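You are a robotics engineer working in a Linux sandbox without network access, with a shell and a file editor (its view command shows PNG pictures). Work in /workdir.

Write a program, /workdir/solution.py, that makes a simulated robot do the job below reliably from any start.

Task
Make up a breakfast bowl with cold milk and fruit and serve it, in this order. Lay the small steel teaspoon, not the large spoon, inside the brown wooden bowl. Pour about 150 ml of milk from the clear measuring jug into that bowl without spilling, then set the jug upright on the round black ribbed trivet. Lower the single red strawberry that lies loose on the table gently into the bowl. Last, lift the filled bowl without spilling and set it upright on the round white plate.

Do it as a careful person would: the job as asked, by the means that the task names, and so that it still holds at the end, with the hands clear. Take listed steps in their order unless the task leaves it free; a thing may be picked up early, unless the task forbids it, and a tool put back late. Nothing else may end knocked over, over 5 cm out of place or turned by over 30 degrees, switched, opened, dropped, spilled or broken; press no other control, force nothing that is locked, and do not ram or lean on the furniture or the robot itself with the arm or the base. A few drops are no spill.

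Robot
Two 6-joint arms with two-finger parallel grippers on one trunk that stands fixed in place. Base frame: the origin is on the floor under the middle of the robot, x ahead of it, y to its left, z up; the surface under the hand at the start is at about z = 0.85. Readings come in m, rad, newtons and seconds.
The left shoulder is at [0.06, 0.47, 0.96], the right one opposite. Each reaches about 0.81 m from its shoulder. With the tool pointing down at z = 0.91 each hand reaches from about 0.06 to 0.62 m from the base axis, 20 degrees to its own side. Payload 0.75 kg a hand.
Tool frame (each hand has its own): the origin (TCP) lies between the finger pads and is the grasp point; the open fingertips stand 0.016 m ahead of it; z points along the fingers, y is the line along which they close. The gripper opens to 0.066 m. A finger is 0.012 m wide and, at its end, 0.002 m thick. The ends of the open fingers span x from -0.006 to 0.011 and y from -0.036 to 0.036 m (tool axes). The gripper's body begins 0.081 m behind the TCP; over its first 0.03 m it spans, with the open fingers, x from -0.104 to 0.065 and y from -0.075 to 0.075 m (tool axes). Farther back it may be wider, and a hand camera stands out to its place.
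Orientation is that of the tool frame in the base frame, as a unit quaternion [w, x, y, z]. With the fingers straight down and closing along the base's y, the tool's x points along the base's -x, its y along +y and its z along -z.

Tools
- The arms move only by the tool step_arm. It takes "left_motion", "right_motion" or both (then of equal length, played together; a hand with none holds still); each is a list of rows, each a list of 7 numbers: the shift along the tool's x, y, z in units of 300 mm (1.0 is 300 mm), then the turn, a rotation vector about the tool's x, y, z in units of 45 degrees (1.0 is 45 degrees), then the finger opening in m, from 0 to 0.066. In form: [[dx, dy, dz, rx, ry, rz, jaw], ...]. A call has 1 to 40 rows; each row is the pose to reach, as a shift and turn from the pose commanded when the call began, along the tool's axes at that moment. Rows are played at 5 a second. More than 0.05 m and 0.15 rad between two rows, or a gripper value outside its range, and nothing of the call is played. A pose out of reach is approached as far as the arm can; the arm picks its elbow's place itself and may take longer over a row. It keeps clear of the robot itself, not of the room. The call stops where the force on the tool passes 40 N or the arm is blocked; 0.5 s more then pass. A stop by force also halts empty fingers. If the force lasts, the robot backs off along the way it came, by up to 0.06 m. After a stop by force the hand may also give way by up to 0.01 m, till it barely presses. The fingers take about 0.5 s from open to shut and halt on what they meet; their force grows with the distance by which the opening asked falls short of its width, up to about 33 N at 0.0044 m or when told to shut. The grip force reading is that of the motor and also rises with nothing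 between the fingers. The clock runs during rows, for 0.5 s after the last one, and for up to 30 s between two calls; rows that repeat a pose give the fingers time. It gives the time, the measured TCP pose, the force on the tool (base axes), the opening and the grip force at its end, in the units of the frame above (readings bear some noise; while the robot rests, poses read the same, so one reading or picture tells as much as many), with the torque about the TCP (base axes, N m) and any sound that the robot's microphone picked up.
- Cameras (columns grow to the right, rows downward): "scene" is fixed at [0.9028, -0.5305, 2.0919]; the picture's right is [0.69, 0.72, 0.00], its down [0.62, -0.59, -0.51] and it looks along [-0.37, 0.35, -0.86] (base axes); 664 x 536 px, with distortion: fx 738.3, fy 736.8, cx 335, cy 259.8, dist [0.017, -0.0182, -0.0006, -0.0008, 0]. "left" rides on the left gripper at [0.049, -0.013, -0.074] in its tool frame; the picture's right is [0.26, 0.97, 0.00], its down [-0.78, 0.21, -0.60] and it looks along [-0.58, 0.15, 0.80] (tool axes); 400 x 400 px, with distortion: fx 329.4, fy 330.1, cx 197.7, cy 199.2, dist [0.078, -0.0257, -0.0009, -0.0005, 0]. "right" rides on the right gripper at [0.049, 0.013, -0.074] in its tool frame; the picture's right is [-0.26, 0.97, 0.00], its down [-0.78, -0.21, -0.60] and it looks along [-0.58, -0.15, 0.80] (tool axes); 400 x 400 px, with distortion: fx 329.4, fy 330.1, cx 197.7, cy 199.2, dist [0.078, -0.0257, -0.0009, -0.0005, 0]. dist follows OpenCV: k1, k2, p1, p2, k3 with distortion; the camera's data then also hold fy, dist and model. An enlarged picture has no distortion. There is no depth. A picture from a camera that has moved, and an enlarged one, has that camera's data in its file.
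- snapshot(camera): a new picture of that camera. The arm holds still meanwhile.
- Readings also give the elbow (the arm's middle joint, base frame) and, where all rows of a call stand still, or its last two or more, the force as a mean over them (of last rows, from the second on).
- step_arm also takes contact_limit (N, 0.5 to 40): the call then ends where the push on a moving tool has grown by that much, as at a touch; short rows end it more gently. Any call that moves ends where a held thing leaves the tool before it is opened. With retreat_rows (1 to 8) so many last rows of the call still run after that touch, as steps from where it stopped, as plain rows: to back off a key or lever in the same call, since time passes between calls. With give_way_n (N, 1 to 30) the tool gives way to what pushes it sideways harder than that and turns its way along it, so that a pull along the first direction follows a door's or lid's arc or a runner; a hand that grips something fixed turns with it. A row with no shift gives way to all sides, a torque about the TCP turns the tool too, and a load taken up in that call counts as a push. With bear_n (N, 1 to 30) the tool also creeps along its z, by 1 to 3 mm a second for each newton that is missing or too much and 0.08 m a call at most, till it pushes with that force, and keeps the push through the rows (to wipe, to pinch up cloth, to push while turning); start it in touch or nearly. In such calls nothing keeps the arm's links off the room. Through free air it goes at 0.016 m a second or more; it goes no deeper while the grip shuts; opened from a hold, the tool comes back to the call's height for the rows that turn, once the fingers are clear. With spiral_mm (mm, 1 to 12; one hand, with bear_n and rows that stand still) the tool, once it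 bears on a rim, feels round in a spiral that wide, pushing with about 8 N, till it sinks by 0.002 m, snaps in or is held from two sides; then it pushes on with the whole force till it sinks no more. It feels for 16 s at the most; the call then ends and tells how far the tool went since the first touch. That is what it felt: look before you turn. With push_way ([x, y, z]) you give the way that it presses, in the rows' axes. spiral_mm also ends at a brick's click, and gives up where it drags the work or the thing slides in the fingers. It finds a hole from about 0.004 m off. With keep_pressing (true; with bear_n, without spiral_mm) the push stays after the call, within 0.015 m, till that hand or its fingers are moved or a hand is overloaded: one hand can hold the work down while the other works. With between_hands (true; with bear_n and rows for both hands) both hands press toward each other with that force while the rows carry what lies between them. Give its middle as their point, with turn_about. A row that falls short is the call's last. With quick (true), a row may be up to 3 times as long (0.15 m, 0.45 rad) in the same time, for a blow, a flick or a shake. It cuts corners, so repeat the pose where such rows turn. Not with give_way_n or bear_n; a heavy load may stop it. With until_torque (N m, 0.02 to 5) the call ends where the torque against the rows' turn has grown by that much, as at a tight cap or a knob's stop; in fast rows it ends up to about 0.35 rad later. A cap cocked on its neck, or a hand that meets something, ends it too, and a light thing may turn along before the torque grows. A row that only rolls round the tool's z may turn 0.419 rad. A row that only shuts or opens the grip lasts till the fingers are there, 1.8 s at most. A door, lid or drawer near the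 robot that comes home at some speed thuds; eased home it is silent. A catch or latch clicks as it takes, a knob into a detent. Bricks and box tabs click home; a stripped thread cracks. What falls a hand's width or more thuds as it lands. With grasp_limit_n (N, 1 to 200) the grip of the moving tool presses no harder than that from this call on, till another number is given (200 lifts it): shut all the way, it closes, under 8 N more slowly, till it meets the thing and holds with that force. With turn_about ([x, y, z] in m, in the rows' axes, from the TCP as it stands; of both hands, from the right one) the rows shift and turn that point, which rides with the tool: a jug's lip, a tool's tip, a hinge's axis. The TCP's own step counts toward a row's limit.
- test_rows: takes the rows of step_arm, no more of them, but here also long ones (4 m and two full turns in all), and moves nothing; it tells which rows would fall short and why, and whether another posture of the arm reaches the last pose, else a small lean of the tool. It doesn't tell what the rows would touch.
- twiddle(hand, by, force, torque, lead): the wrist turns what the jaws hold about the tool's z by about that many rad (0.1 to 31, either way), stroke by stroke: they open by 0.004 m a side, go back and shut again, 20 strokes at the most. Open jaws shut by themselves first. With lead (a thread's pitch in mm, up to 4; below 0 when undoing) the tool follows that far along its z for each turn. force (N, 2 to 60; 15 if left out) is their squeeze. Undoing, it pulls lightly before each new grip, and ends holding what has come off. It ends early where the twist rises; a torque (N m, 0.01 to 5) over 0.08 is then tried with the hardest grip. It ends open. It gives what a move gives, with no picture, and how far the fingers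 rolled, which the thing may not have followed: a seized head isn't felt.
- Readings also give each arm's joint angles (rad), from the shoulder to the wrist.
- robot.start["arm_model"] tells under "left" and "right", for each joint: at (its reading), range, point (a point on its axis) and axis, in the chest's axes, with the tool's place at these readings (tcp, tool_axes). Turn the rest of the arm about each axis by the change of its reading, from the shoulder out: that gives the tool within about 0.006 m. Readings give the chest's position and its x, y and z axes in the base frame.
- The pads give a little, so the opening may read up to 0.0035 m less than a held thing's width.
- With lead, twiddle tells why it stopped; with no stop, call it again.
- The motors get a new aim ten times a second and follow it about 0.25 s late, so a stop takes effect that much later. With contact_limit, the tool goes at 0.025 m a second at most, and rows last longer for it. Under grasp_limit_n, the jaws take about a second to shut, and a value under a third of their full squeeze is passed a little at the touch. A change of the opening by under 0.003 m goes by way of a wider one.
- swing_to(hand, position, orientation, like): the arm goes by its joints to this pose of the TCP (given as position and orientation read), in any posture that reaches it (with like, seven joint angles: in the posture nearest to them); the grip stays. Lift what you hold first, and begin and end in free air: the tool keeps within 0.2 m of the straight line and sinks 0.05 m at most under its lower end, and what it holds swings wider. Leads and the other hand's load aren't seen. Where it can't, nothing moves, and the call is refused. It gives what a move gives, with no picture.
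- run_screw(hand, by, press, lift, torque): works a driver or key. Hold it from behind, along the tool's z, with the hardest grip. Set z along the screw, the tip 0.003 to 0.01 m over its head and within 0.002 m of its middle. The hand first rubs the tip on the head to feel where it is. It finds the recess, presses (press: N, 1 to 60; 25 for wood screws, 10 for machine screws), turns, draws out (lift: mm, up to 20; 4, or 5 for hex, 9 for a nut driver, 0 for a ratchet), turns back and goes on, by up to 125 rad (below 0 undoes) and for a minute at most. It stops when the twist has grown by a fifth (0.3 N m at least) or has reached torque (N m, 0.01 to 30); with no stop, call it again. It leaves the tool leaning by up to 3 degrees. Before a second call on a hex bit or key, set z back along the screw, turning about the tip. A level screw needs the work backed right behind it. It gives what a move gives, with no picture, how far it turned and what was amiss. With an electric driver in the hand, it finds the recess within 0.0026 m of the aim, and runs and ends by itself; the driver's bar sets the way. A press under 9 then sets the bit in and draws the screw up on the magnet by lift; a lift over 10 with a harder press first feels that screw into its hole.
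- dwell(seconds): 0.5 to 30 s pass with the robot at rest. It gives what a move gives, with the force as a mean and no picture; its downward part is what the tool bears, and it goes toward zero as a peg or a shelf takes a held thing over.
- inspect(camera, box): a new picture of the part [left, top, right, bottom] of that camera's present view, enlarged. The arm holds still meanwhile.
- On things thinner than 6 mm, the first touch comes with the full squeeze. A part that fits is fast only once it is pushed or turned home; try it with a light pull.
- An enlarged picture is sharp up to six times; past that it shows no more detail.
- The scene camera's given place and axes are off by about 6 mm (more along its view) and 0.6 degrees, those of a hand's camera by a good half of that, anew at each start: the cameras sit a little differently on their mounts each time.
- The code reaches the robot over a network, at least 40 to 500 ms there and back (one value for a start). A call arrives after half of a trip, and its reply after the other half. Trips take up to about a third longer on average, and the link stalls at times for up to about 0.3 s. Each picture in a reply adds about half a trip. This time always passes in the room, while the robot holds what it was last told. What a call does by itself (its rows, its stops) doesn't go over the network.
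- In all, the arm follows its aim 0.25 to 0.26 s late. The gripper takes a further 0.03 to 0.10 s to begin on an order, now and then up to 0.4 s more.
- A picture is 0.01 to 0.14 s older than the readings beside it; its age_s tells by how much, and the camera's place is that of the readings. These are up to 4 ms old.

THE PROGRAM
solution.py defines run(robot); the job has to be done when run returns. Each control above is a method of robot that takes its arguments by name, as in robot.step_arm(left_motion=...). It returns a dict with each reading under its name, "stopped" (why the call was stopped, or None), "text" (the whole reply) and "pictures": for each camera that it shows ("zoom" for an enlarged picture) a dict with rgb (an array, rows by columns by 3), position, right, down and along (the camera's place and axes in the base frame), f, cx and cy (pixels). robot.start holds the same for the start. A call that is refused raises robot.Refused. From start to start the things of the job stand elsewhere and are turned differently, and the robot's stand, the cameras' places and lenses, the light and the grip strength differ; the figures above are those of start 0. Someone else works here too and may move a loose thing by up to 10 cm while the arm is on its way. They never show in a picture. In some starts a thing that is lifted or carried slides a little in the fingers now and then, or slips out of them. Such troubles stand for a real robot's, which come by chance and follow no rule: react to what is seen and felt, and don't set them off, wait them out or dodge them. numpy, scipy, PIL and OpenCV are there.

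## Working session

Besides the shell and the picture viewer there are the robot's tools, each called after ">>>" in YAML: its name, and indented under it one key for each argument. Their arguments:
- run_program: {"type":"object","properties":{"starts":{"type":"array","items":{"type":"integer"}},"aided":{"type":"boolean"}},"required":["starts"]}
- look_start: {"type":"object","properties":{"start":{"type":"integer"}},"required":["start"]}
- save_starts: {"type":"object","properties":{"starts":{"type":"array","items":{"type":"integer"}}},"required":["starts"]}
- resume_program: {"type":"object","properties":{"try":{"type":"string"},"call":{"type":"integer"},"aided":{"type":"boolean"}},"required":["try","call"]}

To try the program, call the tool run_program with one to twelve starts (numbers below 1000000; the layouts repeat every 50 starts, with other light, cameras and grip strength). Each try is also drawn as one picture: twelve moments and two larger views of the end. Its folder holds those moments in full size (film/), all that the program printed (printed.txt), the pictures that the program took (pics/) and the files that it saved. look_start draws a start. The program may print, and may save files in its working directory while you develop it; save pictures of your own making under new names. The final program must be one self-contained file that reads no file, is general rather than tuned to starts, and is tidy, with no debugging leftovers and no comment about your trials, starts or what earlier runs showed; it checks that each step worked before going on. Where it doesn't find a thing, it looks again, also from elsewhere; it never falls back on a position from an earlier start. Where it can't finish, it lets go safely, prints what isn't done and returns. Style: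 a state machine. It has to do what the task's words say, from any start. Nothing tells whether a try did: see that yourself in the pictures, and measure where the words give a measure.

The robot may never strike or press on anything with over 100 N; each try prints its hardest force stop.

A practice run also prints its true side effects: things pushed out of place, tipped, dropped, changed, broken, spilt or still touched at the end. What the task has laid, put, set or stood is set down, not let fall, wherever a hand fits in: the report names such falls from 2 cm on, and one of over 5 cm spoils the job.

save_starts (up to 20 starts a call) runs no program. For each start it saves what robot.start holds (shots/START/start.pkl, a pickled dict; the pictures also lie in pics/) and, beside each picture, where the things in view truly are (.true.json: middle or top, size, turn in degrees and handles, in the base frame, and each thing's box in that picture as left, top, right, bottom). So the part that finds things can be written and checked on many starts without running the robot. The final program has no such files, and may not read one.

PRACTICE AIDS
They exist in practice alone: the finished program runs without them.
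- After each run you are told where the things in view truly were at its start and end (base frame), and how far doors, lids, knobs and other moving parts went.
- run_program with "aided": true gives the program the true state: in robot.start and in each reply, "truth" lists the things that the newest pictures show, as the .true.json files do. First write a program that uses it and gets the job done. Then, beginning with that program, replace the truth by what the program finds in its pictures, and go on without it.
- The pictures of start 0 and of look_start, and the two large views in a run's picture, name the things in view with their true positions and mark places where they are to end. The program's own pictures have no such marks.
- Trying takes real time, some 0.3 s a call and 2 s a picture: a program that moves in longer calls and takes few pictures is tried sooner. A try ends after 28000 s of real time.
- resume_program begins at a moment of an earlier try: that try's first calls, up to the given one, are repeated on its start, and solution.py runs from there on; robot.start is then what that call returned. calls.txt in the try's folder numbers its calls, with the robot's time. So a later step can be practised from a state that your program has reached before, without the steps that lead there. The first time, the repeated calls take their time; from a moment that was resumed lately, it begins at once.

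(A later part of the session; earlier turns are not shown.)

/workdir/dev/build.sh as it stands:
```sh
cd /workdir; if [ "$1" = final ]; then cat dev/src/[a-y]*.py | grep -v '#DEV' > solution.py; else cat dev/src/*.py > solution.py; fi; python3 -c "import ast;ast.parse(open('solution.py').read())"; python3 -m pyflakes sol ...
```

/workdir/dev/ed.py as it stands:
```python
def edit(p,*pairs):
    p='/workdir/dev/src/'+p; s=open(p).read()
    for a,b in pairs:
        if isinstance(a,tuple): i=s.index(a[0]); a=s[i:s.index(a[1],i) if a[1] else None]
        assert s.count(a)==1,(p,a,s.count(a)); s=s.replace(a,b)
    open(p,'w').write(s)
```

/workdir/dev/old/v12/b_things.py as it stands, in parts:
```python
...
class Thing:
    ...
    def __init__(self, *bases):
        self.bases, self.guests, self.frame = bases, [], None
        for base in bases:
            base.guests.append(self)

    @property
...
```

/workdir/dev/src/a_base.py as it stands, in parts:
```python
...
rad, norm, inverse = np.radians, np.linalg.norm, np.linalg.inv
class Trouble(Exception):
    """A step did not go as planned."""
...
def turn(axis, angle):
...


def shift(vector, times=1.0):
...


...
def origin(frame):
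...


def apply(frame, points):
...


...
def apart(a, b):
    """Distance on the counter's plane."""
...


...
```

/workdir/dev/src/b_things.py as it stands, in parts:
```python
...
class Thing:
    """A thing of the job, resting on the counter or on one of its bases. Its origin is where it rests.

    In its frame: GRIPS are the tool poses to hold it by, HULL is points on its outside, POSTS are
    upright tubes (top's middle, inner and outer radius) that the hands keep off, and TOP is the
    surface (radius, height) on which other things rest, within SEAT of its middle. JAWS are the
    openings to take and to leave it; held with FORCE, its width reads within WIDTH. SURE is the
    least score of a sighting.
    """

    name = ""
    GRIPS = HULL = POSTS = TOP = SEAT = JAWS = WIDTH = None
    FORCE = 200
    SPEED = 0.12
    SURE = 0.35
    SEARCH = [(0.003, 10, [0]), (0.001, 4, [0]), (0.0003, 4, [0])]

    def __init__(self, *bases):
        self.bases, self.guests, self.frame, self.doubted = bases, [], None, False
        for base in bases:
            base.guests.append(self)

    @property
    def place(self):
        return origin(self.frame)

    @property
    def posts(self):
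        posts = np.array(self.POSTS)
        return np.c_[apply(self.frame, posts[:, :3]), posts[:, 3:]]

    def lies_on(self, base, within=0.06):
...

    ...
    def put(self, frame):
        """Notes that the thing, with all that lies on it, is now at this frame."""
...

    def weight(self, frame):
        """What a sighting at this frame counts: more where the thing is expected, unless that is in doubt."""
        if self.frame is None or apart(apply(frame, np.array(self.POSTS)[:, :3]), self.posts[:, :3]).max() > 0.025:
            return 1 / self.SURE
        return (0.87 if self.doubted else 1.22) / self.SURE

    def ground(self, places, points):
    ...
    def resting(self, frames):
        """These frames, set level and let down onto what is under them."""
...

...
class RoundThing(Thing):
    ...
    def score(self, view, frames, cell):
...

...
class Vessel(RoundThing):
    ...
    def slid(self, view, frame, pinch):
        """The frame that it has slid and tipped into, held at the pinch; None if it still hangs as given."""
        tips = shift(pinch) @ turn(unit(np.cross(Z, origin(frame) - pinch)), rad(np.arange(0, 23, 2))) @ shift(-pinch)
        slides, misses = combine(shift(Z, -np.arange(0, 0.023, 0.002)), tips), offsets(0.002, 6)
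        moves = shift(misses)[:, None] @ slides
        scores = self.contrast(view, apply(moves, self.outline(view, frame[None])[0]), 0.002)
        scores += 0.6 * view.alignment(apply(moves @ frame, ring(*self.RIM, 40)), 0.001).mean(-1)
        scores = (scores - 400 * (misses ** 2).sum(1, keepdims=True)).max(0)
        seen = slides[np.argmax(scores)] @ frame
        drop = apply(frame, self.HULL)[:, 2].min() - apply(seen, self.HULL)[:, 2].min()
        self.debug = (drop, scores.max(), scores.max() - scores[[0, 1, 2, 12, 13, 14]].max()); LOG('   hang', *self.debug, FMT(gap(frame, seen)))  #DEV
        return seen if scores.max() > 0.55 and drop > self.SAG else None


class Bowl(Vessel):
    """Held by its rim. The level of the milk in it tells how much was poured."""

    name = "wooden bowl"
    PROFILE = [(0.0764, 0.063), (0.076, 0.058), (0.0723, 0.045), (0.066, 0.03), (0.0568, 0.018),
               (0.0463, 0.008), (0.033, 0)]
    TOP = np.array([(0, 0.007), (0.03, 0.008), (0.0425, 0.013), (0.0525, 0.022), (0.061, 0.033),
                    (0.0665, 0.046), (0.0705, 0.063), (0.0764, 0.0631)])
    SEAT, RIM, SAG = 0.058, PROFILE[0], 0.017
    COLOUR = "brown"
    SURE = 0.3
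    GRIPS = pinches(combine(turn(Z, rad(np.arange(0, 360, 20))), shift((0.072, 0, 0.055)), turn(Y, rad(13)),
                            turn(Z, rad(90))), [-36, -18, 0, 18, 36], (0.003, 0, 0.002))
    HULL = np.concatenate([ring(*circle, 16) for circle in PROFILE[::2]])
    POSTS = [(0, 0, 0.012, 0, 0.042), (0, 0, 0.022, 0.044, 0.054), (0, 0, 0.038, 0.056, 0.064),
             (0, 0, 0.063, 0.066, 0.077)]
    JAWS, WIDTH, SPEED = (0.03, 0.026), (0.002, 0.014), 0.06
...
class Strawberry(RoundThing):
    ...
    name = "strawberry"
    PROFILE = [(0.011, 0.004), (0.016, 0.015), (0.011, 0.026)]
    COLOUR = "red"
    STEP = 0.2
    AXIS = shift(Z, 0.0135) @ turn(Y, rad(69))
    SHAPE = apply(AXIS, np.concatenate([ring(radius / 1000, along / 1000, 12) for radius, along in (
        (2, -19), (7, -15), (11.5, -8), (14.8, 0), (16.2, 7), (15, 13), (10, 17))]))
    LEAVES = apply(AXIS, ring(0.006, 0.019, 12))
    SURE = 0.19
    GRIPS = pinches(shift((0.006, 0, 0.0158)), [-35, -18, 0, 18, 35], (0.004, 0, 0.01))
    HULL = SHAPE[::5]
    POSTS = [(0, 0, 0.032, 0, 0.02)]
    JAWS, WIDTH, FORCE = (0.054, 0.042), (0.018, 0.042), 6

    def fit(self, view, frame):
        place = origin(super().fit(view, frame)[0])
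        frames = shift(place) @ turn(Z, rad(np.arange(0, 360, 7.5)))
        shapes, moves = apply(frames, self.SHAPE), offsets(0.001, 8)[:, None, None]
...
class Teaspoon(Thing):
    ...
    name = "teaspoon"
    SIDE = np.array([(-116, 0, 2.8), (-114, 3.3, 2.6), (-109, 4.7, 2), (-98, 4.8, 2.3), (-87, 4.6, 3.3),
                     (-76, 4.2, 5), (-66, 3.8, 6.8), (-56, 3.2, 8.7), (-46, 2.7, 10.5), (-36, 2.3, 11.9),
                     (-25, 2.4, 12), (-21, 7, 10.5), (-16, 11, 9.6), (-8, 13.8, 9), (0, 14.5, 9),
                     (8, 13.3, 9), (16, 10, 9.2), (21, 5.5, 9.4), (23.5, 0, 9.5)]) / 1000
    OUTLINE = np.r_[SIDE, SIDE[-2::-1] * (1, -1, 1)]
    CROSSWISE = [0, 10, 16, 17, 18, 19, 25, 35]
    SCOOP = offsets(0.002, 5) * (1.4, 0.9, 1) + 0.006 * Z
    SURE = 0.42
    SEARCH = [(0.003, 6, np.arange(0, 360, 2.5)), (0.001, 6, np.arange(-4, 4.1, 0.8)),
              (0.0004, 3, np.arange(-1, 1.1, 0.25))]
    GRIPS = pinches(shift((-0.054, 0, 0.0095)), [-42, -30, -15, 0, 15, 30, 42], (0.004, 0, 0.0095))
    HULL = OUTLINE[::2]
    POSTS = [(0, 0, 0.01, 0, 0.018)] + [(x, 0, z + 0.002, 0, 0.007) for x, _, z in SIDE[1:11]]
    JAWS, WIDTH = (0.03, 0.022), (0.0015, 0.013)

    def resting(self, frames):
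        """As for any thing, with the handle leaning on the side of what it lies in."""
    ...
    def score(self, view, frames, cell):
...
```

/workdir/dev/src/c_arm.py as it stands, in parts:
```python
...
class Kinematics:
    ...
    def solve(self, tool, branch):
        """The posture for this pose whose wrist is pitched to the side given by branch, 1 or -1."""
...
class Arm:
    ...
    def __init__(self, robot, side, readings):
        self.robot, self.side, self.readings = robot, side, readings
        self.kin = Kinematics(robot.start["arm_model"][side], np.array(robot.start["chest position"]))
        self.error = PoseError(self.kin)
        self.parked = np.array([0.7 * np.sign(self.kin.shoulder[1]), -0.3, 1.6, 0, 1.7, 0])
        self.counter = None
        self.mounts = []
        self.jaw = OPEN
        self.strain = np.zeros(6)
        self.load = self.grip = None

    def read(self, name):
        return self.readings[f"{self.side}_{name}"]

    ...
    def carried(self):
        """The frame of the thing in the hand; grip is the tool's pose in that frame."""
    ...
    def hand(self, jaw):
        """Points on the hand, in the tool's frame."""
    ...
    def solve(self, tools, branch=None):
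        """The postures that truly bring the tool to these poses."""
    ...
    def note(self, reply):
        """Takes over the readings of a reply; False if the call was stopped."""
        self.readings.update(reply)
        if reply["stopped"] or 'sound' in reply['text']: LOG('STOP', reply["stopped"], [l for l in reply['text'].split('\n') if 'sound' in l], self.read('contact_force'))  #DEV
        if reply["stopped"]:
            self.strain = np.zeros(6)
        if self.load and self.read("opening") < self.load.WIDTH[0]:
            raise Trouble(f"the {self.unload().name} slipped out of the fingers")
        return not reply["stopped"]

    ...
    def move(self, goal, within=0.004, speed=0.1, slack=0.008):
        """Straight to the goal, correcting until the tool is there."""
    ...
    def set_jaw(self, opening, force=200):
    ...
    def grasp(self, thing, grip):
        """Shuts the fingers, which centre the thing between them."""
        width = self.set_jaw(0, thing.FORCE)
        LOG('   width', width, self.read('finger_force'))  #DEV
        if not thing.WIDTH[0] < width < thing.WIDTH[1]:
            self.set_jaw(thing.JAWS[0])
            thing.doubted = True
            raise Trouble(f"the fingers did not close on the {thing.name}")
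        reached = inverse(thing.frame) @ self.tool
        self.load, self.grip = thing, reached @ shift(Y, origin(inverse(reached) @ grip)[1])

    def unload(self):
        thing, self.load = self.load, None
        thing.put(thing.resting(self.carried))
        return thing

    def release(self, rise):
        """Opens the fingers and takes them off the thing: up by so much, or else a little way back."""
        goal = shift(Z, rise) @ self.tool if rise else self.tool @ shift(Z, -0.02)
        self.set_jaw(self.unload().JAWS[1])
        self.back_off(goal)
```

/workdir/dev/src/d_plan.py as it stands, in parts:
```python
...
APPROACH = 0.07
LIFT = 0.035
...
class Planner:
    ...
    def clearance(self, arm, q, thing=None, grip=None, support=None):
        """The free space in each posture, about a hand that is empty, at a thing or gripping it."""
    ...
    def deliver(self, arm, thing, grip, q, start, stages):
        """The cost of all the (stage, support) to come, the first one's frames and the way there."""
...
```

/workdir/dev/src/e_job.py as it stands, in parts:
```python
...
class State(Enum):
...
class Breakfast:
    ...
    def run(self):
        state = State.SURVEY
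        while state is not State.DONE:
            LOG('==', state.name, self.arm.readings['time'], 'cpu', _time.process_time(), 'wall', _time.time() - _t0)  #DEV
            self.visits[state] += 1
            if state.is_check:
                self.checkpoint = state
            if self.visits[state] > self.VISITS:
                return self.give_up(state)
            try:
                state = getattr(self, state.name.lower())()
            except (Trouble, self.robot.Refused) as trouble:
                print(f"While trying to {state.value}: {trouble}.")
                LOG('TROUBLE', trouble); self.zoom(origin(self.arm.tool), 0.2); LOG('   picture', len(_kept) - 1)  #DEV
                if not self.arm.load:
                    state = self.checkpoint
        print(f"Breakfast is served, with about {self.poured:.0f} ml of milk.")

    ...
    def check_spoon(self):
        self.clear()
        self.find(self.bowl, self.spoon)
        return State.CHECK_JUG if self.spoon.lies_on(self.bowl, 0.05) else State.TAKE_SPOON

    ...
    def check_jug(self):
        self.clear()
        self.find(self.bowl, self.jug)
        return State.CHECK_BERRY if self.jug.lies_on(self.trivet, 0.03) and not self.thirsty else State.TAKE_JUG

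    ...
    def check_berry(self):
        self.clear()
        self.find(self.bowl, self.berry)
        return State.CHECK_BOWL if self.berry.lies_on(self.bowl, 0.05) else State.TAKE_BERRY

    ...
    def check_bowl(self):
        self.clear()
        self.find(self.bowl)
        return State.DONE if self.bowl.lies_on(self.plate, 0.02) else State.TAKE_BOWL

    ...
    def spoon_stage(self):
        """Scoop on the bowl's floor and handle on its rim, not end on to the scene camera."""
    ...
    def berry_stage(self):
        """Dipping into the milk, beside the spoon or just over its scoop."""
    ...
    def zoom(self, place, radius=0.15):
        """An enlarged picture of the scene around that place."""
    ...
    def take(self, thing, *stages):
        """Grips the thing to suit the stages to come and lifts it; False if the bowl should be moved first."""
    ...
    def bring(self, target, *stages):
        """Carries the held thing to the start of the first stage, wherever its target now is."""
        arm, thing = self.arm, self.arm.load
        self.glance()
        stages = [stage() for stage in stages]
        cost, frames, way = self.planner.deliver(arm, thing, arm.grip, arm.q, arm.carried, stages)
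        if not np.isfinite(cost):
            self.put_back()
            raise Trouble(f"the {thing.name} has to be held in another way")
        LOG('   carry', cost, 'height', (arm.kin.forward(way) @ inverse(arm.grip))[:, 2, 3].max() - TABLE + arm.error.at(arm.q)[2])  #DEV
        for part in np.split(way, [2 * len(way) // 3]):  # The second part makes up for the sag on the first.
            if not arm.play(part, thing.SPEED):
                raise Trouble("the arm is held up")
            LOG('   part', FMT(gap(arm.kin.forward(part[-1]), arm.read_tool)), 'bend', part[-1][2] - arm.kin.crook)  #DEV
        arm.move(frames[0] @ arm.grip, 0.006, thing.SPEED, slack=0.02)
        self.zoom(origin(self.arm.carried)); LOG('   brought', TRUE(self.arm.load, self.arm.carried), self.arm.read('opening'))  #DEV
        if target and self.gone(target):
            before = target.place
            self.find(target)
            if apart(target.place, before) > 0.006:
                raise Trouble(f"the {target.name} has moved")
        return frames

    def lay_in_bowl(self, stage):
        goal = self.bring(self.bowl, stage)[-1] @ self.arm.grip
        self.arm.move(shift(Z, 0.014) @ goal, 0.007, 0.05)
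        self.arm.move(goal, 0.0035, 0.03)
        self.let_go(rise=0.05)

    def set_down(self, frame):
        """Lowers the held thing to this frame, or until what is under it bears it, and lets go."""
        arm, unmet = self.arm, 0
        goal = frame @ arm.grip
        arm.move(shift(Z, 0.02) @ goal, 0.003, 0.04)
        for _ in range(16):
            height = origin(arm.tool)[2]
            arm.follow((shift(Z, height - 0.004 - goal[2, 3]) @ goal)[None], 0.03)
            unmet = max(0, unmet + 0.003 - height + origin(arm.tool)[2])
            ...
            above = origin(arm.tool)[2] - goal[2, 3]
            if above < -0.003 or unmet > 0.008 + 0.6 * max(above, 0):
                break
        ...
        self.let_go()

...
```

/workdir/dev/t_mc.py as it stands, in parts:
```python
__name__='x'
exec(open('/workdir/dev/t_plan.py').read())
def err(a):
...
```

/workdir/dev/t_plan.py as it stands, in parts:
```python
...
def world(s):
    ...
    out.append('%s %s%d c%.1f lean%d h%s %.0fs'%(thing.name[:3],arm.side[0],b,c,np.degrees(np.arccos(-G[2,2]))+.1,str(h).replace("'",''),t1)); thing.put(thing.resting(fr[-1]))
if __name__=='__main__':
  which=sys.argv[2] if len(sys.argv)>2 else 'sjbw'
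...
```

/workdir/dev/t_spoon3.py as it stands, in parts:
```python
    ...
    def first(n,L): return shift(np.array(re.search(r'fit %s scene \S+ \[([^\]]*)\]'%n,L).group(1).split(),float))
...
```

```bash
cd /workdir && python3 - <<'E'
exec(open('dev/ed.py').read())
edit('b_things.py',
("(scores - 400 * (misses","(scores - 1300 * (misses"),
("0.058, PROFILE[0], 0.017","0.058, PROFILE[0], 0.019"),
('''        self.bases, self.guests, self.frame, self.doubted = bases, [], None, False
''','''        self.bases, self.guests, self.frame = bases, [], None
        self.doubted = False
        self.retakes = 0  # Attempts left to pick it up again after a fall.
'''),
('''        if self.frame is None or apart(apply(frame, np.array(self.POSTS)[:, :3]), self.posts[:, :3]).max() > 0.025:
            return 1 / self.SURE
        return (0.87 if self.doubted else 1.22) / self.SURE
''','''        if self.frame is None:
            return 1 / self.SURE
        if apart(apply(frame, np.array(self.POSTS)[:, :3]), self.posts[:, :3]).max() < 0.025:
            return (0.87 if self.doubted else 1.22) / self.SURE
        return (self.FAR if apart(origin(frame), self.place) > 0.15 else 1) / self.SURE
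'''),
('''    least score of a sighting.
''','''    least score of a sighting; one far from the thing's last place counts only FAR times its score.
'''),
('''    SURE = 0.35
    SEARCH''','''    SURE, FAR = 0.35, 0.7
    SEARCH'''),
("    SURE = 0.19\n","    SURE, FAR = 0.19, 0.85\n"),
("    SURE = 0.42\n","    SURE, FAR = 0.42, 0.97\n"),
)
edit('c_arm.py',
('''        self.load = self.grip = None

''','''        self.load = self.grip = None
        self.slide = 0

'''),
('''        self.load, self.grip = thing, reached @ shift(Y, origin(inverse(reached) @ grip)[1])
''','''        self.load, self.grip, self.slide = thing, reached @ shift(Y, origin(inverse(reached) @ grip)[1]), 0
'''),
('''    def unload(self):
        thing, self.load = self.load, None
        thing.put(thing.resting(self.carried))
''','''    def unload(self):
        """Notes that the thing has left the hand and come to rest under it."""
        thing, self.load = self.load, None
        thing.put(thing.resting(self.carried))
        thing.retakes = 3 if self.carried[2, 3] - thing.place[2] > 0.025 and not self.jaw else 0
'''),
('''        self.set_jaw(self.unload().JAWS[1])
''','''        thing = self.unload()
        thing.retakes = 0
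        self.set_jaw(thing.JAWS[1])
'''),
)
edit('c_arm.py',
('''        thing.retakes = 3 if self.carried[2, 3] - thing.place[2] > 0.025 and not self.jaw else 0
''',''),
('''        thing = self.unload()
        thing.retakes = 0
        self.set_jaw(thing.JAWS[1])
''','''        self.set_jaw(self.unload().JAWS[1])
'''),
('''    def unload(self):''','''    def unload(self, slipped=False):'''),
('''        thing.put(thing.resting(self.carried))
''','''        thing.put(thing.resting(self.carried))
        thing.retakes = 3 if slipped and origin(self.carried)[2] - thing.place[2] > 0.025 else 0
'''),
("{self.unload().name}","{self.unload(slipped=True).name}"))
edit('e_job.py',
("State.CHECK_JUG if self.spoon.lies_on(self.bowl, 0.05)","State.CHECK_JUG if self.spoon.was_set_on(self.bowl, 0.05)"),
("State.CHECK_BERRY if self.jug.lies_on(self.trivet, 0.03) and not self.thirsty else State.TAKE_JUG","State.CHECK_BERRY if self.jug.was_set_on(self.trivet, 0.03) and not self.thirsty else State.TAKE_JUG"),
("State.CHECK_BOWL if self.berry.lies_on(self.bowl, 0.05)","State.CHECK_BOWL if self.berry.was_set_on(self.bowl, 0.05)"),
("State.DONE if self.bowl.lies_on(self.plate, 0.02)","State.DONE if self.bowl.was_set_on(self.plate, 0.02)"),
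('''        for part in np.split(way, [2 * len(way) // 3]):  # The second part makes up for the sag on the first.
''','''        for part in np.split(way, [12, 22]):
            self.mind_hold()
'''),
('''slack=0.02)
''','''slack=0.02)
        self.mind_hold()
'''),
('''    def lay_in_bowl(self, stage):
''','''    def mind_hold(self):
        """Looks whether a vessel has slid in the fingers, and if so brings it back up, level."""
        arm, meant = self.arm, self.arm.carried
        if isinstance(arm.load, Vessel):
            seen = arm.load.slid(self.zoom(origin(meant)), meant, origin(arm.tool))
            if seen is not None:
                arm.grip = inverse(seen) @ arm.tool
                arm.slide += meant[2, 3] - seen[2, 3]
                arm.move(meant @ arm.grip, 0.005, 0.04)
                raise Trouble(f"the {arm.load.name} slid in the fingers")

    def lay_in_bowl(self, stage):
'''),
("if above < -0.003 or","if above < -0.003 - 0.5 * arm.slide or"),
)
edit('b_things.py',('''    @property
    def contents(self):''','''    def was_set_on(self, base, within):
        """Whether it lies on the base, and did not merely fall there."""
        return self.lies_on(base, within) and not self.retakes

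    @property
    def contents(self):'''))
edit('e_job.py',('''        if not self.arm.load:
            cost, arm''','''        if not self.arm.load:
            thing.retakes = max(thing.retakes - 1, 0)
            cost, arm'''))
E
cat > dev/t_retake.py <<'E'
exec(open('/workdir/dev/t_plan.py').read().split("if __name__")[0])
rng=np.random.default_rng(0)
for s in eval(sys.argv[1]):
    o=[]
    for k in range(3):
        B=world(s); a=rng.uniform(0,6.3); B.spoon.frame=B.spoon.resting(shift(B.bowl.place)@turn(Z,a)@shift(X,rng.uniform(0,.03)))
        c,arm,G,q=B.planner.take(B.spoon,[B.spoon_stage()]); o.append('sp%.1f'%c)
        B.jug.put(B.jug.resting(B.trivet.frame))
        B.berry.frame=B.berry.resting(shift(B.bowl.place)@turn(Z,a+rng.uniform(-2,2))@shift(X,rng.uniform(.025,.04))@turn(Z,rng.uniform(0,6.3)))
        c,arm,G,q=B.planner.take(B.berry,[B.berry_stage()]); o.append('be%.1f'%c)
    print(s,*o,flush=True)
E
python3 dev/t_retake.py "range(0,8)" > /tmp/a.txt & python3 dev/t_retake.py "range(8,16)" > /tmp/b.txt; wait; cat /tmp/a.txt /tmp/b.txt
```

```text
0 sp0.6 be15.2 sp1.8 be15.2 sp1.1 be15.6
1 sp5.1 be15.0 spinf be21.0 sp4.3 be17.5
2 sp0.4 be15.3 sp2.1 be16.4 sp0.3 be15.1
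3 spinf be15.6 sp1.3 be15.7 sp1.3 be16.9
4 sp0.8 be15.6 sp0.6 be15.9 sp1.0 be15.7
5 sp2.0 be17.1 sp3.3 be15.3 sp2.5 be21.3
6 sp2.1 be15.6 sp2.5 be18.1 sp0.7 be16.6
7 sp0.3 be15.3 sp0.8 be15.7 sp0.9 be18.3
8 sp0.4 be15.2 sp0.5 be14.9 sp0.7 be15.5
9 spinf be15.8 spinf beinf sp3.8 be17.0
10 sp1.0 be15.5 sp0.4 be15.9 sp1.0 be15.5
11 spinf beinf spinf beinf spinf be20.2
12 sp1.0 be15.7 sp0.6 be15.9 sp1.0 be15.7
13 sp2.0 be16.1 sp0.3 be14.6 sp0.4 be15.4
14 spinf be16.8 spinf be21.0 sp16.3 be21.9
15 sp0.7 be15.4 sp0.8 be15.9 sp1.1 be16.2
```

```bash
cd /workdir && python3 - <<'E'
exec(open('/workdir/dev/t_plan.py').read().split("if __name__")[0])
B=world(0); a=2.; B.spoon.frame=B.spoon.resting(shift(B.bowl.place)@turn(Z,a)@shift(X,.015))
B.berry.frame=B.berry.resting(shift(B.bowl.place)@turn(Z,a+1.2)@shift(X,.03))
P=B.planner
c,arm,G,q=P.take(B.berry,[B.berry_stage()]); print(c)
f=B.berry.frame; tools=np.stack([f@G@shift(Z,-APPROACH),f@G,shift(Z,LIFT)@f@G]); Q=arm.solve(tools,np.sign(q[4])); print(P.clearance(arm,Q,B.berry))
e,fr,way=P.deliver(arm,B.berry,G,Q[-1],shift(Z,LIFT)@f,[B.berry_stage()]); print(e,P.clearance(arm,way,B.berry,G))
print(apply(tools[1],arm.hand(.054))[[0,7]]-B.bowl.place)
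E
```

```text
15.353845058577086
[ 0.013 -0.002  0.008]
1.5902194057640324 [0.013 0.019 0.023 0.031 0.04  0.042 0.043 0.044 0.044 0.045 0.045 0.046 0.047 0.048 0.049 0.049 0.05  0.051 0.052 0.053 0.052 0.052 0.052 0.052 0.051 0.051 0.051 0.051 0.051 0.051 0.051 0.051 0.051
 0.051 0.051]
[[-0.034  0.027  0.019]
 [-0.031 -0.031  0.019]]
```

```bash
cd /workdir && sh dev/build.sh
```

```text
1740 solution.py
```

>>> run_program:
  starts: [203,208,200,144,128,124,129,130,5,2]
  aided: true

```text
start 203: the program ran to its end; ended at 436 s after 276 calls; force stops 0; side effects: none; picture: runs/017_start203/film.png
truly, at the start (base frame, m): teaspoon middle [0.284, 0.024, 0.857], turned -175.0 degrees; wooden bowl middle [0.448, -0.029, 0.882], turned 92.0 degrees; measuring jug middle [0.379, 0.263, 0.922], turned 52.0 degrees; trivet top [0.655, 0.183, 0.868], turned 91.0 degrees; strawberry middle [0.242, -0.254, 0.863], turned 85.0 degrees; side plate middle [0.455, -0.281, 0.86], turned -25.0 degrees
truly, at the end (base frame, m): teaspoon middle [0.483, -0.299, 0.901], turned 136.0 degrees; wooden bowl middle [0.458, -0.281, 0.888], turned 59.0 degrees; measuring jug middle [0.66, 0.21, 0.94], turned 90.0 degrees; trivet top [0.655, 0.183, 0.868], turned 91.0 degrees; strawberry middle [0.44, -0.262, 0.882], turned -46.0 degrees; side plate middle [0.455, -0.281, 0.86], turned -25.0 degrees
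truly, parts that move: kitchen scale tare button slides from 0 (shut) to 2 (open) mm: -0 at the start, -0 to -0 on the way, -0 at the end; left hot plate heat dial turns from 210 (shut) to 0 (open) degrees: 210 at the start, 210 to 210 on the way, 210 at the end
Breakfast is served, with about 159 ml of milk.

start 208: the program ran to its end; ended at 485 s after 280 calls; force stops 0; side effects: none; picture: runs/017_start208/film.png
truly, at the start (base frame, m): teaspoon middle [0.274, -0.089, 0.857], turned 77.0 degrees; wooden bowl middle [0.427, -0.109, 0.882], turned -85.0 degrees; measuring jug middle [0.299, 0.177, 0.922], turned -11.0 degrees; trivet top [0.549, 0.144, 0.868], turned 167.0 degrees; strawberry middle [0.281, -0.212, 0.863], turned -165.0 degrees; side plate middle [0.494, -0.329, 0.86], turned -5.0 degrees; trivet middle [0.549, 0.144, 0.859], turned 167.0 degrees
truly, at the end (base frame, m): teaspoon middle [0.527, -0.336, 0.901], turned 179.0 degrees; wooden bowl middle [0.496, -0.331, 0.888], turned -102.0 degrees; measuring jug middle [0.566, 0.148, 0.94], turned 45.0 degrees; trivet top [0.549, 0.144, 0.868], turned 167.0 degrees; strawberry middle [0.454, -0.335, 0.883], turned -1.0 degrees; side plate middle [0.494, -0.329, 0.86], turned -5.0 degrees
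truly, parts that move: kitchen scale tare button slides from 0 (shut) to 2 (open) mm: -0 at the start, -0 to -0 on the way, -0 at the end; left hot plate heat dial turns from 210 (shut) to 0 (open) degrees: 210 at the start, 210 to 210 on the way, 210 at the end; right hot plate heat dial turns from 210 (shut) to 0 (open) degrees: 210 at the start, 210 to 210 on the way, 210 at the end
Breakfast is served, with about 155 ml of milk.

start 200: the program ran to its end; ended at 399 s after 282 calls; force stops 0; side effects: none; picture: runs/017_start200/film.png
truly, at the start (base frame, m): teaspoon middle [0.273, -0.016, 0.857], turned 45.0 degrees; wooden bowl middle [0.422, -0.002, 0.882], turned -180.0 degrees; measuring jug middle [0.297, 0.3, 0.922], turned 109.0 degrees; trivet top [0.616, 0.197, 0.868], turned -7.0 degrees; strawberry middle [0.264, -0.2, 0.863], turned -63.0 degrees; side plate middle [0.458, -0.279, 0.86], turned -99.0 degrees; trivet middle [0.616, 0.197, 0.859], turned -7.0 degrees
truly, at the end (base frame, m): teaspoon middle [0.432, -0.31, 0.901], turned 43.0 degrees; wooden bowl middle [0.452, -0.286, 0.888], turned 148.0 degrees; measuring jug middle [0.625, 0.212, 0.94], turned 103.0 degrees; trivet top [0.616, 0.197, 0.868], turned -7.0 degrees; strawberry middle [0.476, -0.265, 0.881], turned -129.0 degrees; side plate middle [0.459, -0.279, 0.86], turned -99.0 degrees
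truly, parts that move: kitchen scale tare button slides from 0 (shut) to 2 (open) mm: -0 at the start, -0 to -0 on the way, -0 at the end; left hot plate heat dial turns from 210 (shut) to 0 (open) degrees: 210 at the start, 210 to 210 on the way, 210 at the end
Breakfast is served, with about 157 ml of milk.

start 144: the program ran to its end; ended at 528 s after 346 calls; force stops 0; side effects: none; picture: runs/017_start144/film.png
truly, at the start (base frame, m): teaspoon middle [0.267, -0.098, 0.857], turned 104.0 degrees; wooden bowl middle [0.588, -0.087, 0.882], turned -61.0 degrees; measuring jug middle [0.383, 0.081, 0.922], turned 90.0 degrees; trivet top [0.584, 0.17, 0.868], turned 34.0 degrees; strawberry middle [0.352, -0.304, 0.863], turned -66.0 degrees; side plate middle [0.515, -0.32, 0.86], turned 174.0 degrees; trivet middle [0.584, 0.17, 0.859], turned 34.0 degrees
truly, at the end (base frame, m): teaspoon middle [0.531, -0.28, 0.902], turned -127.0 degrees; wooden bowl middle [0.517, -0.313, 0.888], turned -67.0 degrees; measuring jug middle [0.579, 0.184, 0.94], turned 92.0 degrees; trivet top [0.584, 0.17, 0.868], turned 35.0 degrees; strawberry middle [0.498, -0.332, 0.879], turned 52.0 degrees; side plate middle [0.515, -0.32, 0.86], turned 174.0 degrees
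truly, parts that move: kitchen scale tare button slides from 0 (shut) to 2 (open) mm: -0 at the start, -0 to -0 on the way, -0 at the end; left hot plate heat dial turns from 210 (shut) to 0 (open) degrees: 210 at the start, 210 to 210 on the way, 210 at the end; dial turns from 0 (shut) to 355 (open) degrees: 0 at the start, 0 to 0 on the way, 0 at the end
While trying to pick up the teaspoon: the teaspoon slipped out of the fingers.
While trying to pick up the teaspoon: the teaspoon is no longer where it was.
Breakfast is served, with about 155 ml of milk.

start 128: the program ran to its end; ended at 542 s after 383 calls; force stops 1, the hardest at 40 N; side effects: none; picture: runs/017_start128/film.png
truly, at the start (base frame, m): teaspoon middle [0.31, -0.02, 0.857], turned -90.0 degrees; wooden bowl middle [0.519, 0.007, 0.882], turned -91.0 degrees; measuring jug middle [0.372, 0.235, 0.922], turned -31.0 degrees; trivet top [0.663, 0.236, 0.868], turned 53.0 degrees; strawberry middle [0.308, -0.148, 0.863], turned -3.0 degrees; side plate middle [0.512, -0.249, 0.86], turned 164.0 degrees; trivet middle [0.663, 0.236, 0.859], turned 53.0 degrees
truly, at the end (base frame, m): teaspoon middle [0.518, -0.278, 0.898], turned 124.0 degrees; wooden bowl middle [0.518, -0.255, 0.888], turned -150.0 degrees; measuring jug middle [0.659, 0.221, 0.94], turned -113.0 degrees; trivet top [0.663, 0.236, 0.868], turned 53.0 degrees; strawberry middle [0.509, -0.22, 0.876], turned -9.0 degrees; side plate middle [0.512, -0.249, 0.86], turned 164.0 degrees
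truly, parts that move: left hot plate heat dial turns from 210 (shut) to 0 (open) degrees: 210 at the start, 210 to 210 on the way, 210 at the end; kitchen scale tare button slides from 0 (shut) to 2 (open) mm: -0 at the start, -0 to -0 on the way, -0 at the end; right hot plate heat dial turns from 210 (shut) to 0 (open) degrees: 210 at the start, 210 to 210 on the way, 210 at the end
While trying to lay the teaspoon in the bowl: the teaspoon slipped out of the fingers.
While trying to lay the teaspoon in the bowl: the teaspoon has to be held in another way.
While trying to set the bowl on the plate: the wooden bowl slid in the fingers.
Breakfast is served, with about 149 ml of milk.

start 124: the program ran to its end; ended at 360 s after 267 calls; force stops 0; side effects: none; picture: runs/017_start124/film.png
truly, at the start (base frame, m): teaspoon middle [0.269, -0.037, 0.857], turned 62.0 degrees; wooden bowl middle [0.465, -0.013, 0.882], turned -80.0 degrees; measuring jug middle [0.292, 0.194, 0.922], turned 95.0 degrees; trivet top [0.601, 0.263, 0.868], turned 111.0 degrees; strawberry middle [0.326, -0.209, 0.863], turned -131.0 degrees; side plate middle [0.496, -0.225, 0.86], turned -3.0 degrees; trivet middle [0.601, 0.263, 0.859], turned 111.0 degrees
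truly, at the end (base frame, m): teaspoon middle [0.501, -0.258, 0.901], turned 102.0 degrees; wooden bowl middle [0.495, -0.227, 0.888], turned -98.0 degrees; measuring jug middle [0.596, 0.272, 0.94], turned 107.0 degrees; trivet top [0.601, 0.263, 0.868], turned 111.0 degrees; strawberry middle [0.469, -0.218, 0.883], turned 169.0 degrees; side plate middle [0.496, -0.225, 0.86], turned -3.0 degrees
truly, parts that move: kitchen scale tare button slides from 0 (shut) to 2 (open) mm: -0 at the start, -0 to -0 on the way, -0 at the end; left hot plate heat dial turns from 210 (shut) to 0 (open) degrees: 210 at the start, 210 to 210 on the way, 210 at the end
Breakfast is served, with about 153 ml of milk.

start 129: the program ran to its end; ended at 437 s after 296 calls; force stops 0; side effects: none; picture: runs/017_start129/film.png
truly, at the start (base frame, m): teaspoon middle [0.28, 0.03, 0.857], turned -87.0 degrees; wooden bowl middle [0.389, 0.056, 0.882], turned -92.0 degrees; measuring jug middle [0.433, 0.242, 0.922], turned -93.0 degrees; trivet top [0.643, 0.21, 0.868], turned 60.0 degrees; strawberry middle [0.248, -0.141, 0.863], turned 55.0 degrees; side plate middle [0.446, -0.247, 0.86], turned -44.0 degrees
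truly, at the end (base frame, m): teaspoon middle [0.462, -0.229, 0.9], turned -139.0 degrees; wooden bowl middle [0.446, -0.249, 0.888], turned -161.0 degrees; measuring jug middle [0.63, 0.201, 0.94], turned -162.0 degrees; trivet top [0.643, 0.21, 0.868], turned 60.0 degrees; strawberry middle [0.426, -0.267, 0.882], turned 23.0 degrees; side plate middle [0.446, -0.247, 0.86], turned -45.0 degrees
truly, parts that move: kitchen scale tare button slides from 0 (shut) to 2 (open) mm: -0 at the start, -0 to -0 on the way, -0 at the end; left hot plate heat dial turns from 210 (shut) to 0 (open) degrees: 210 at the start, 210 to 210 on the way, 210 at the end
While trying to lay the teaspoon in the bowl: the wooden bowl has moved.
Breakfast is served, with about 153 ml of milk.

start 130: the program ran to its end; ended at 384 s after 277 calls; force stops 0; side effects: none; picture: runs/017_start130/film.png
truly, at the start (base frame, m): teaspoon middle [0.288, -0.028, 0.857], turned -33.0 degrees; wooden bowl middle [0.522, -0.032, 0.882], turned -168.0 degrees; measuring jug middle [0.315, 0.232, 0.922], turned 56.0 degrees; trivet top [0.556, 0.256, 0.868], turned -31.0 degrees; strawberry middle [0.263, -0.286, 0.863], turned 47.0 degrees; side plate middle [0.429, -0.28, 0.86], turned 172.0 degrees; trivet middle [0.556, 0.256, 0.859], turned -31.0 degrees
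truly, at the end (base frame, m): teaspoon middle [0.457, -0.267, 0.9], turned -159.0 degrees; wooden bowl middle [0.436, -0.28, 0.888], turned 152.0 degrees; measuring jug middle [0.574, 0.25, 0.94], turned 41.0 degrees; trivet top [0.556, 0.256, 0.868], turned -31.0 degrees; strawberry middle [0.405, -0.291, 0.883], turned 21.0 degrees; side plate middle [0.429, -0.28, 0.86], turned 172.0 degrees
truly, parts that move: kitchen scale tare button slides from 0 (shut) to 2 (open) mm: -0 at the start, -0 to -0 on the way, -0 at the end; left hot plate heat dial turns from 210 (shut) to 0 (open) degrees: 210 at the start, 210 to 210 on the way, 210 at the end; dial turns from 0 (shut) to 355 (open) degrees: 0 at the start, 0 to 0 on the way, 0 at the end; right hot plate heat dial turns from 210 (shut) to 0 (open) degrees: 210 at the start, 210 to 210 on the way, 210 at the end
While trying to set the bowl on the plate: the wooden bowl slid in the fingers.
Breakfast is served, with about 151 ml of milk.

start 5: the program ran to its end; ended at 360 s after 287 calls; force stops 0; side effects: none; picture: runs/017_start5/film.png
truly, at the start (base frame, m): teaspoon middle [0.345, -0.006, 0.857], turned 117.0 degrees; wooden bowl middle [0.495, 0.006, 0.882], turned 2.0 degrees; measuring jug middle [0.387, 0.31, 0.922], turned -8.0 degrees; trivet top [0.67, 0.288, 0.868], turned 154.0 degrees; strawberry middle [0.294, -0.257, 0.863], turned 112.0 degrees; side plate middle [0.47, -0.247, 0.86], turned 150.0 degrees
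truly, at the end (base frame, m): teaspoon middle [0.48, -0.266, 0.9], turned 122.0 degrees; wooden bowl middle [0.463, -0.245, 0.888], turned -1.0 degrees; measuring jug middle [0.683, 0.302, 0.94], turned 75.0 degrees; trivet top [0.67, 0.288, 0.868], turned 154.0 degrees; strawberry middle [0.426, -0.228, 0.881], turned -27.0 degrees; side plate middle [0.47, -0.247, 0.86], turned 150.0 degrees
truly, parts that move: kitchen scale tare button slides from 0 (shut) to 2 (open) mm: -0 at the start, -0 to -0 on the way, -0 at the end; left hot plate heat dial turns from 210 (shut) to 0 (open) degrees: 210 at the start, 210 to 210 on the way, 210 at the end; right hot plate heat dial turns from 210 (shut) to 0 (open) degrees: 210 at the start, 210 to 210 on the way, 210 at the end
Breakfast is served, with about 159 ml of milk.

start 2: the program ran to its end; ended at 415 s after 275 calls; force stops 0; side effects: none; picture: runs/017_start2/film.png
truly, at the start (base frame, m): teaspoon middle [0.281, -0.039, 0.857], turned 108.0 degrees; wooden bowl middle [0.446, -0.044, 0.882], turned -82.0 degrees; measuring jug middle [0.336, 0.186, 0.922], turned 22.0 degrees; trivet top [0.59, 0.282, 0.868], turned -173.0 degrees; strawberry middle [0.271, -0.3, 0.863], turned 163.0 degrees; side plate middle [0.42, -0.261, 0.86], turned 95.0 degrees; trivet middle [0.59, 0.282, 0.859], turned -173.0 degrees
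truly, at the end (base frame, m): teaspoon middle [0.439, -0.274, 0.9], turned 143.0 degrees; wooden bowl middle [0.417, -0.256, 0.888], turned -91.0 degrees; measuring jug middle [0.601, 0.297, 0.94], turned 63.0 degrees; trivet top [0.59, 0.282, 0.868], turned -173.0 degrees; strawberry middle [0.407, -0.238, 0.885], turned -171.0 degrees; side plate middle [0.42, -0.261, 0.86], turned 95.0 degrees
truly, parts that move: kitchen scale tare button slides from 0 (shut) to 2 (open) mm: -0 at the start, -0 to -0 on the way, -0 at the end; left hot plate heat dial turns from 210 (shut) to 0 (open) degrees: 210 at the start, 210 to 210 on the way, 210 at the end; dial turns from 0 (shut) to 355 (open) degrees: 0 at the start, 0 to 0 on the way, 0 at the end
Breakfast is served, with about 149 ml of milk.
```

```bash
cd /workdir; ls; ls runs | tail -30; grep -n -E "STOP|TROUBLE|hang|another" runs/017_start128/log.txt | head -50; cat runs/017_start128/printed.txt
```

```text
dev
pics
runs
shots
solution.py
start0
015_start139
015_start140
015_start142
015_start145
015_start146
015_start147
015_start148
015_start149
016_start200
016_start201
016_start202
016_start203
016_start204
016_start205
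016_start206
016_start207
016_start208
016_start209
016_start210
016_start211
017_start124
017_start128
017_start129
017_start130
017_start144
017_start2
017_start200
017_start203
017_start208
017_start5
51:STOP stopped in row 8 (right hand): the held thing left the tool; the commanded pose is now the measured one [] [8.5, 12.4, 2.4]
52:TROUBLE the teaspoon slipped out of the fingers
128:TROUBLE the teaspoon has to be held in another way
240:   hang 0.0109 0.362 0.0002 [2.8 -1.8 -9.3 | -1.1 -1.7 -0.0]
242:   hang 0.011 0.435 0.0 [3.2 -6.0 -8.5 | -3.5 -1.9 -0.0]
244:   hang 0.0093 0.7881 0.0 [-2.5 -6.3 -6.5 | -3.7 1.4 0.0]
246:   hang 0.0112 0.7588 0.0 [-5.9 -3.4 -8.4 | -2.0 3.5 -0.0]
322:   hang 0.0148 0.6367 0.0416 [-5.9 -3.3 -12.5 | -2.0 3.5 0.0]
324:   hang 0.0129 0.5517 0.0061 [-5.4 -4.1 -10.5 | -2.4 3.2 -0.0]
326:   hang 0.0116 0.4516 0.0 [-4.6 -5.2 -8.3 | -3.0 2.6 -0.0]
328:   hang 0.0139 0.9312 0.0083 [-3.5 -5.9 -10.4 | -3.5 2.0 -0.0]
417:STOP stopped in row 1 (right hand): the force on the tool passed its limit at 40 N (the readings are from after the stop); the commanded pose is now the measured one [] [10.4, 11.4, 2.3]
470:   hang 0.0185 0.9346 0.1539 [0.8 -6.0 -15.2 | -6.0 -0.8 -0.0]
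472:   hang 0.0233 1.032 0.4239 [-0.1 -8.1 -19.6 | -8.0 0.1 -0.0]
477:TROUBLE the wooden bowl slid in the fingers
483:   hang 0.004 1.0937 0.0002 [0.0 0.0 -4.0 | 0.0 0.0 0.0]
485:   hang 0.0055 1.0309 0.0 [-0.4 -2.2 -4.5 | -2.0 0.3 -0.0]
487:   hang 0.0 0.9311 0.0 [0.0 0.0 0.0 | 0.0 0.0 0.0]
490:   hang 0.004 0.8319 0.0148 [0.0 0.0 -4.0 | 0.0 0.0 0.0]
While trying to lay the teaspoon in the bowl: the teaspoon slipped out of the fingers.
While trying to lay the teaspoon in the bowl: the teaspoon has to be held in another way.
While trying to set the bowl on the plate: the wooden bowl slid in the fingers.
Breakfast is served, with about 149 ml of milk.
```

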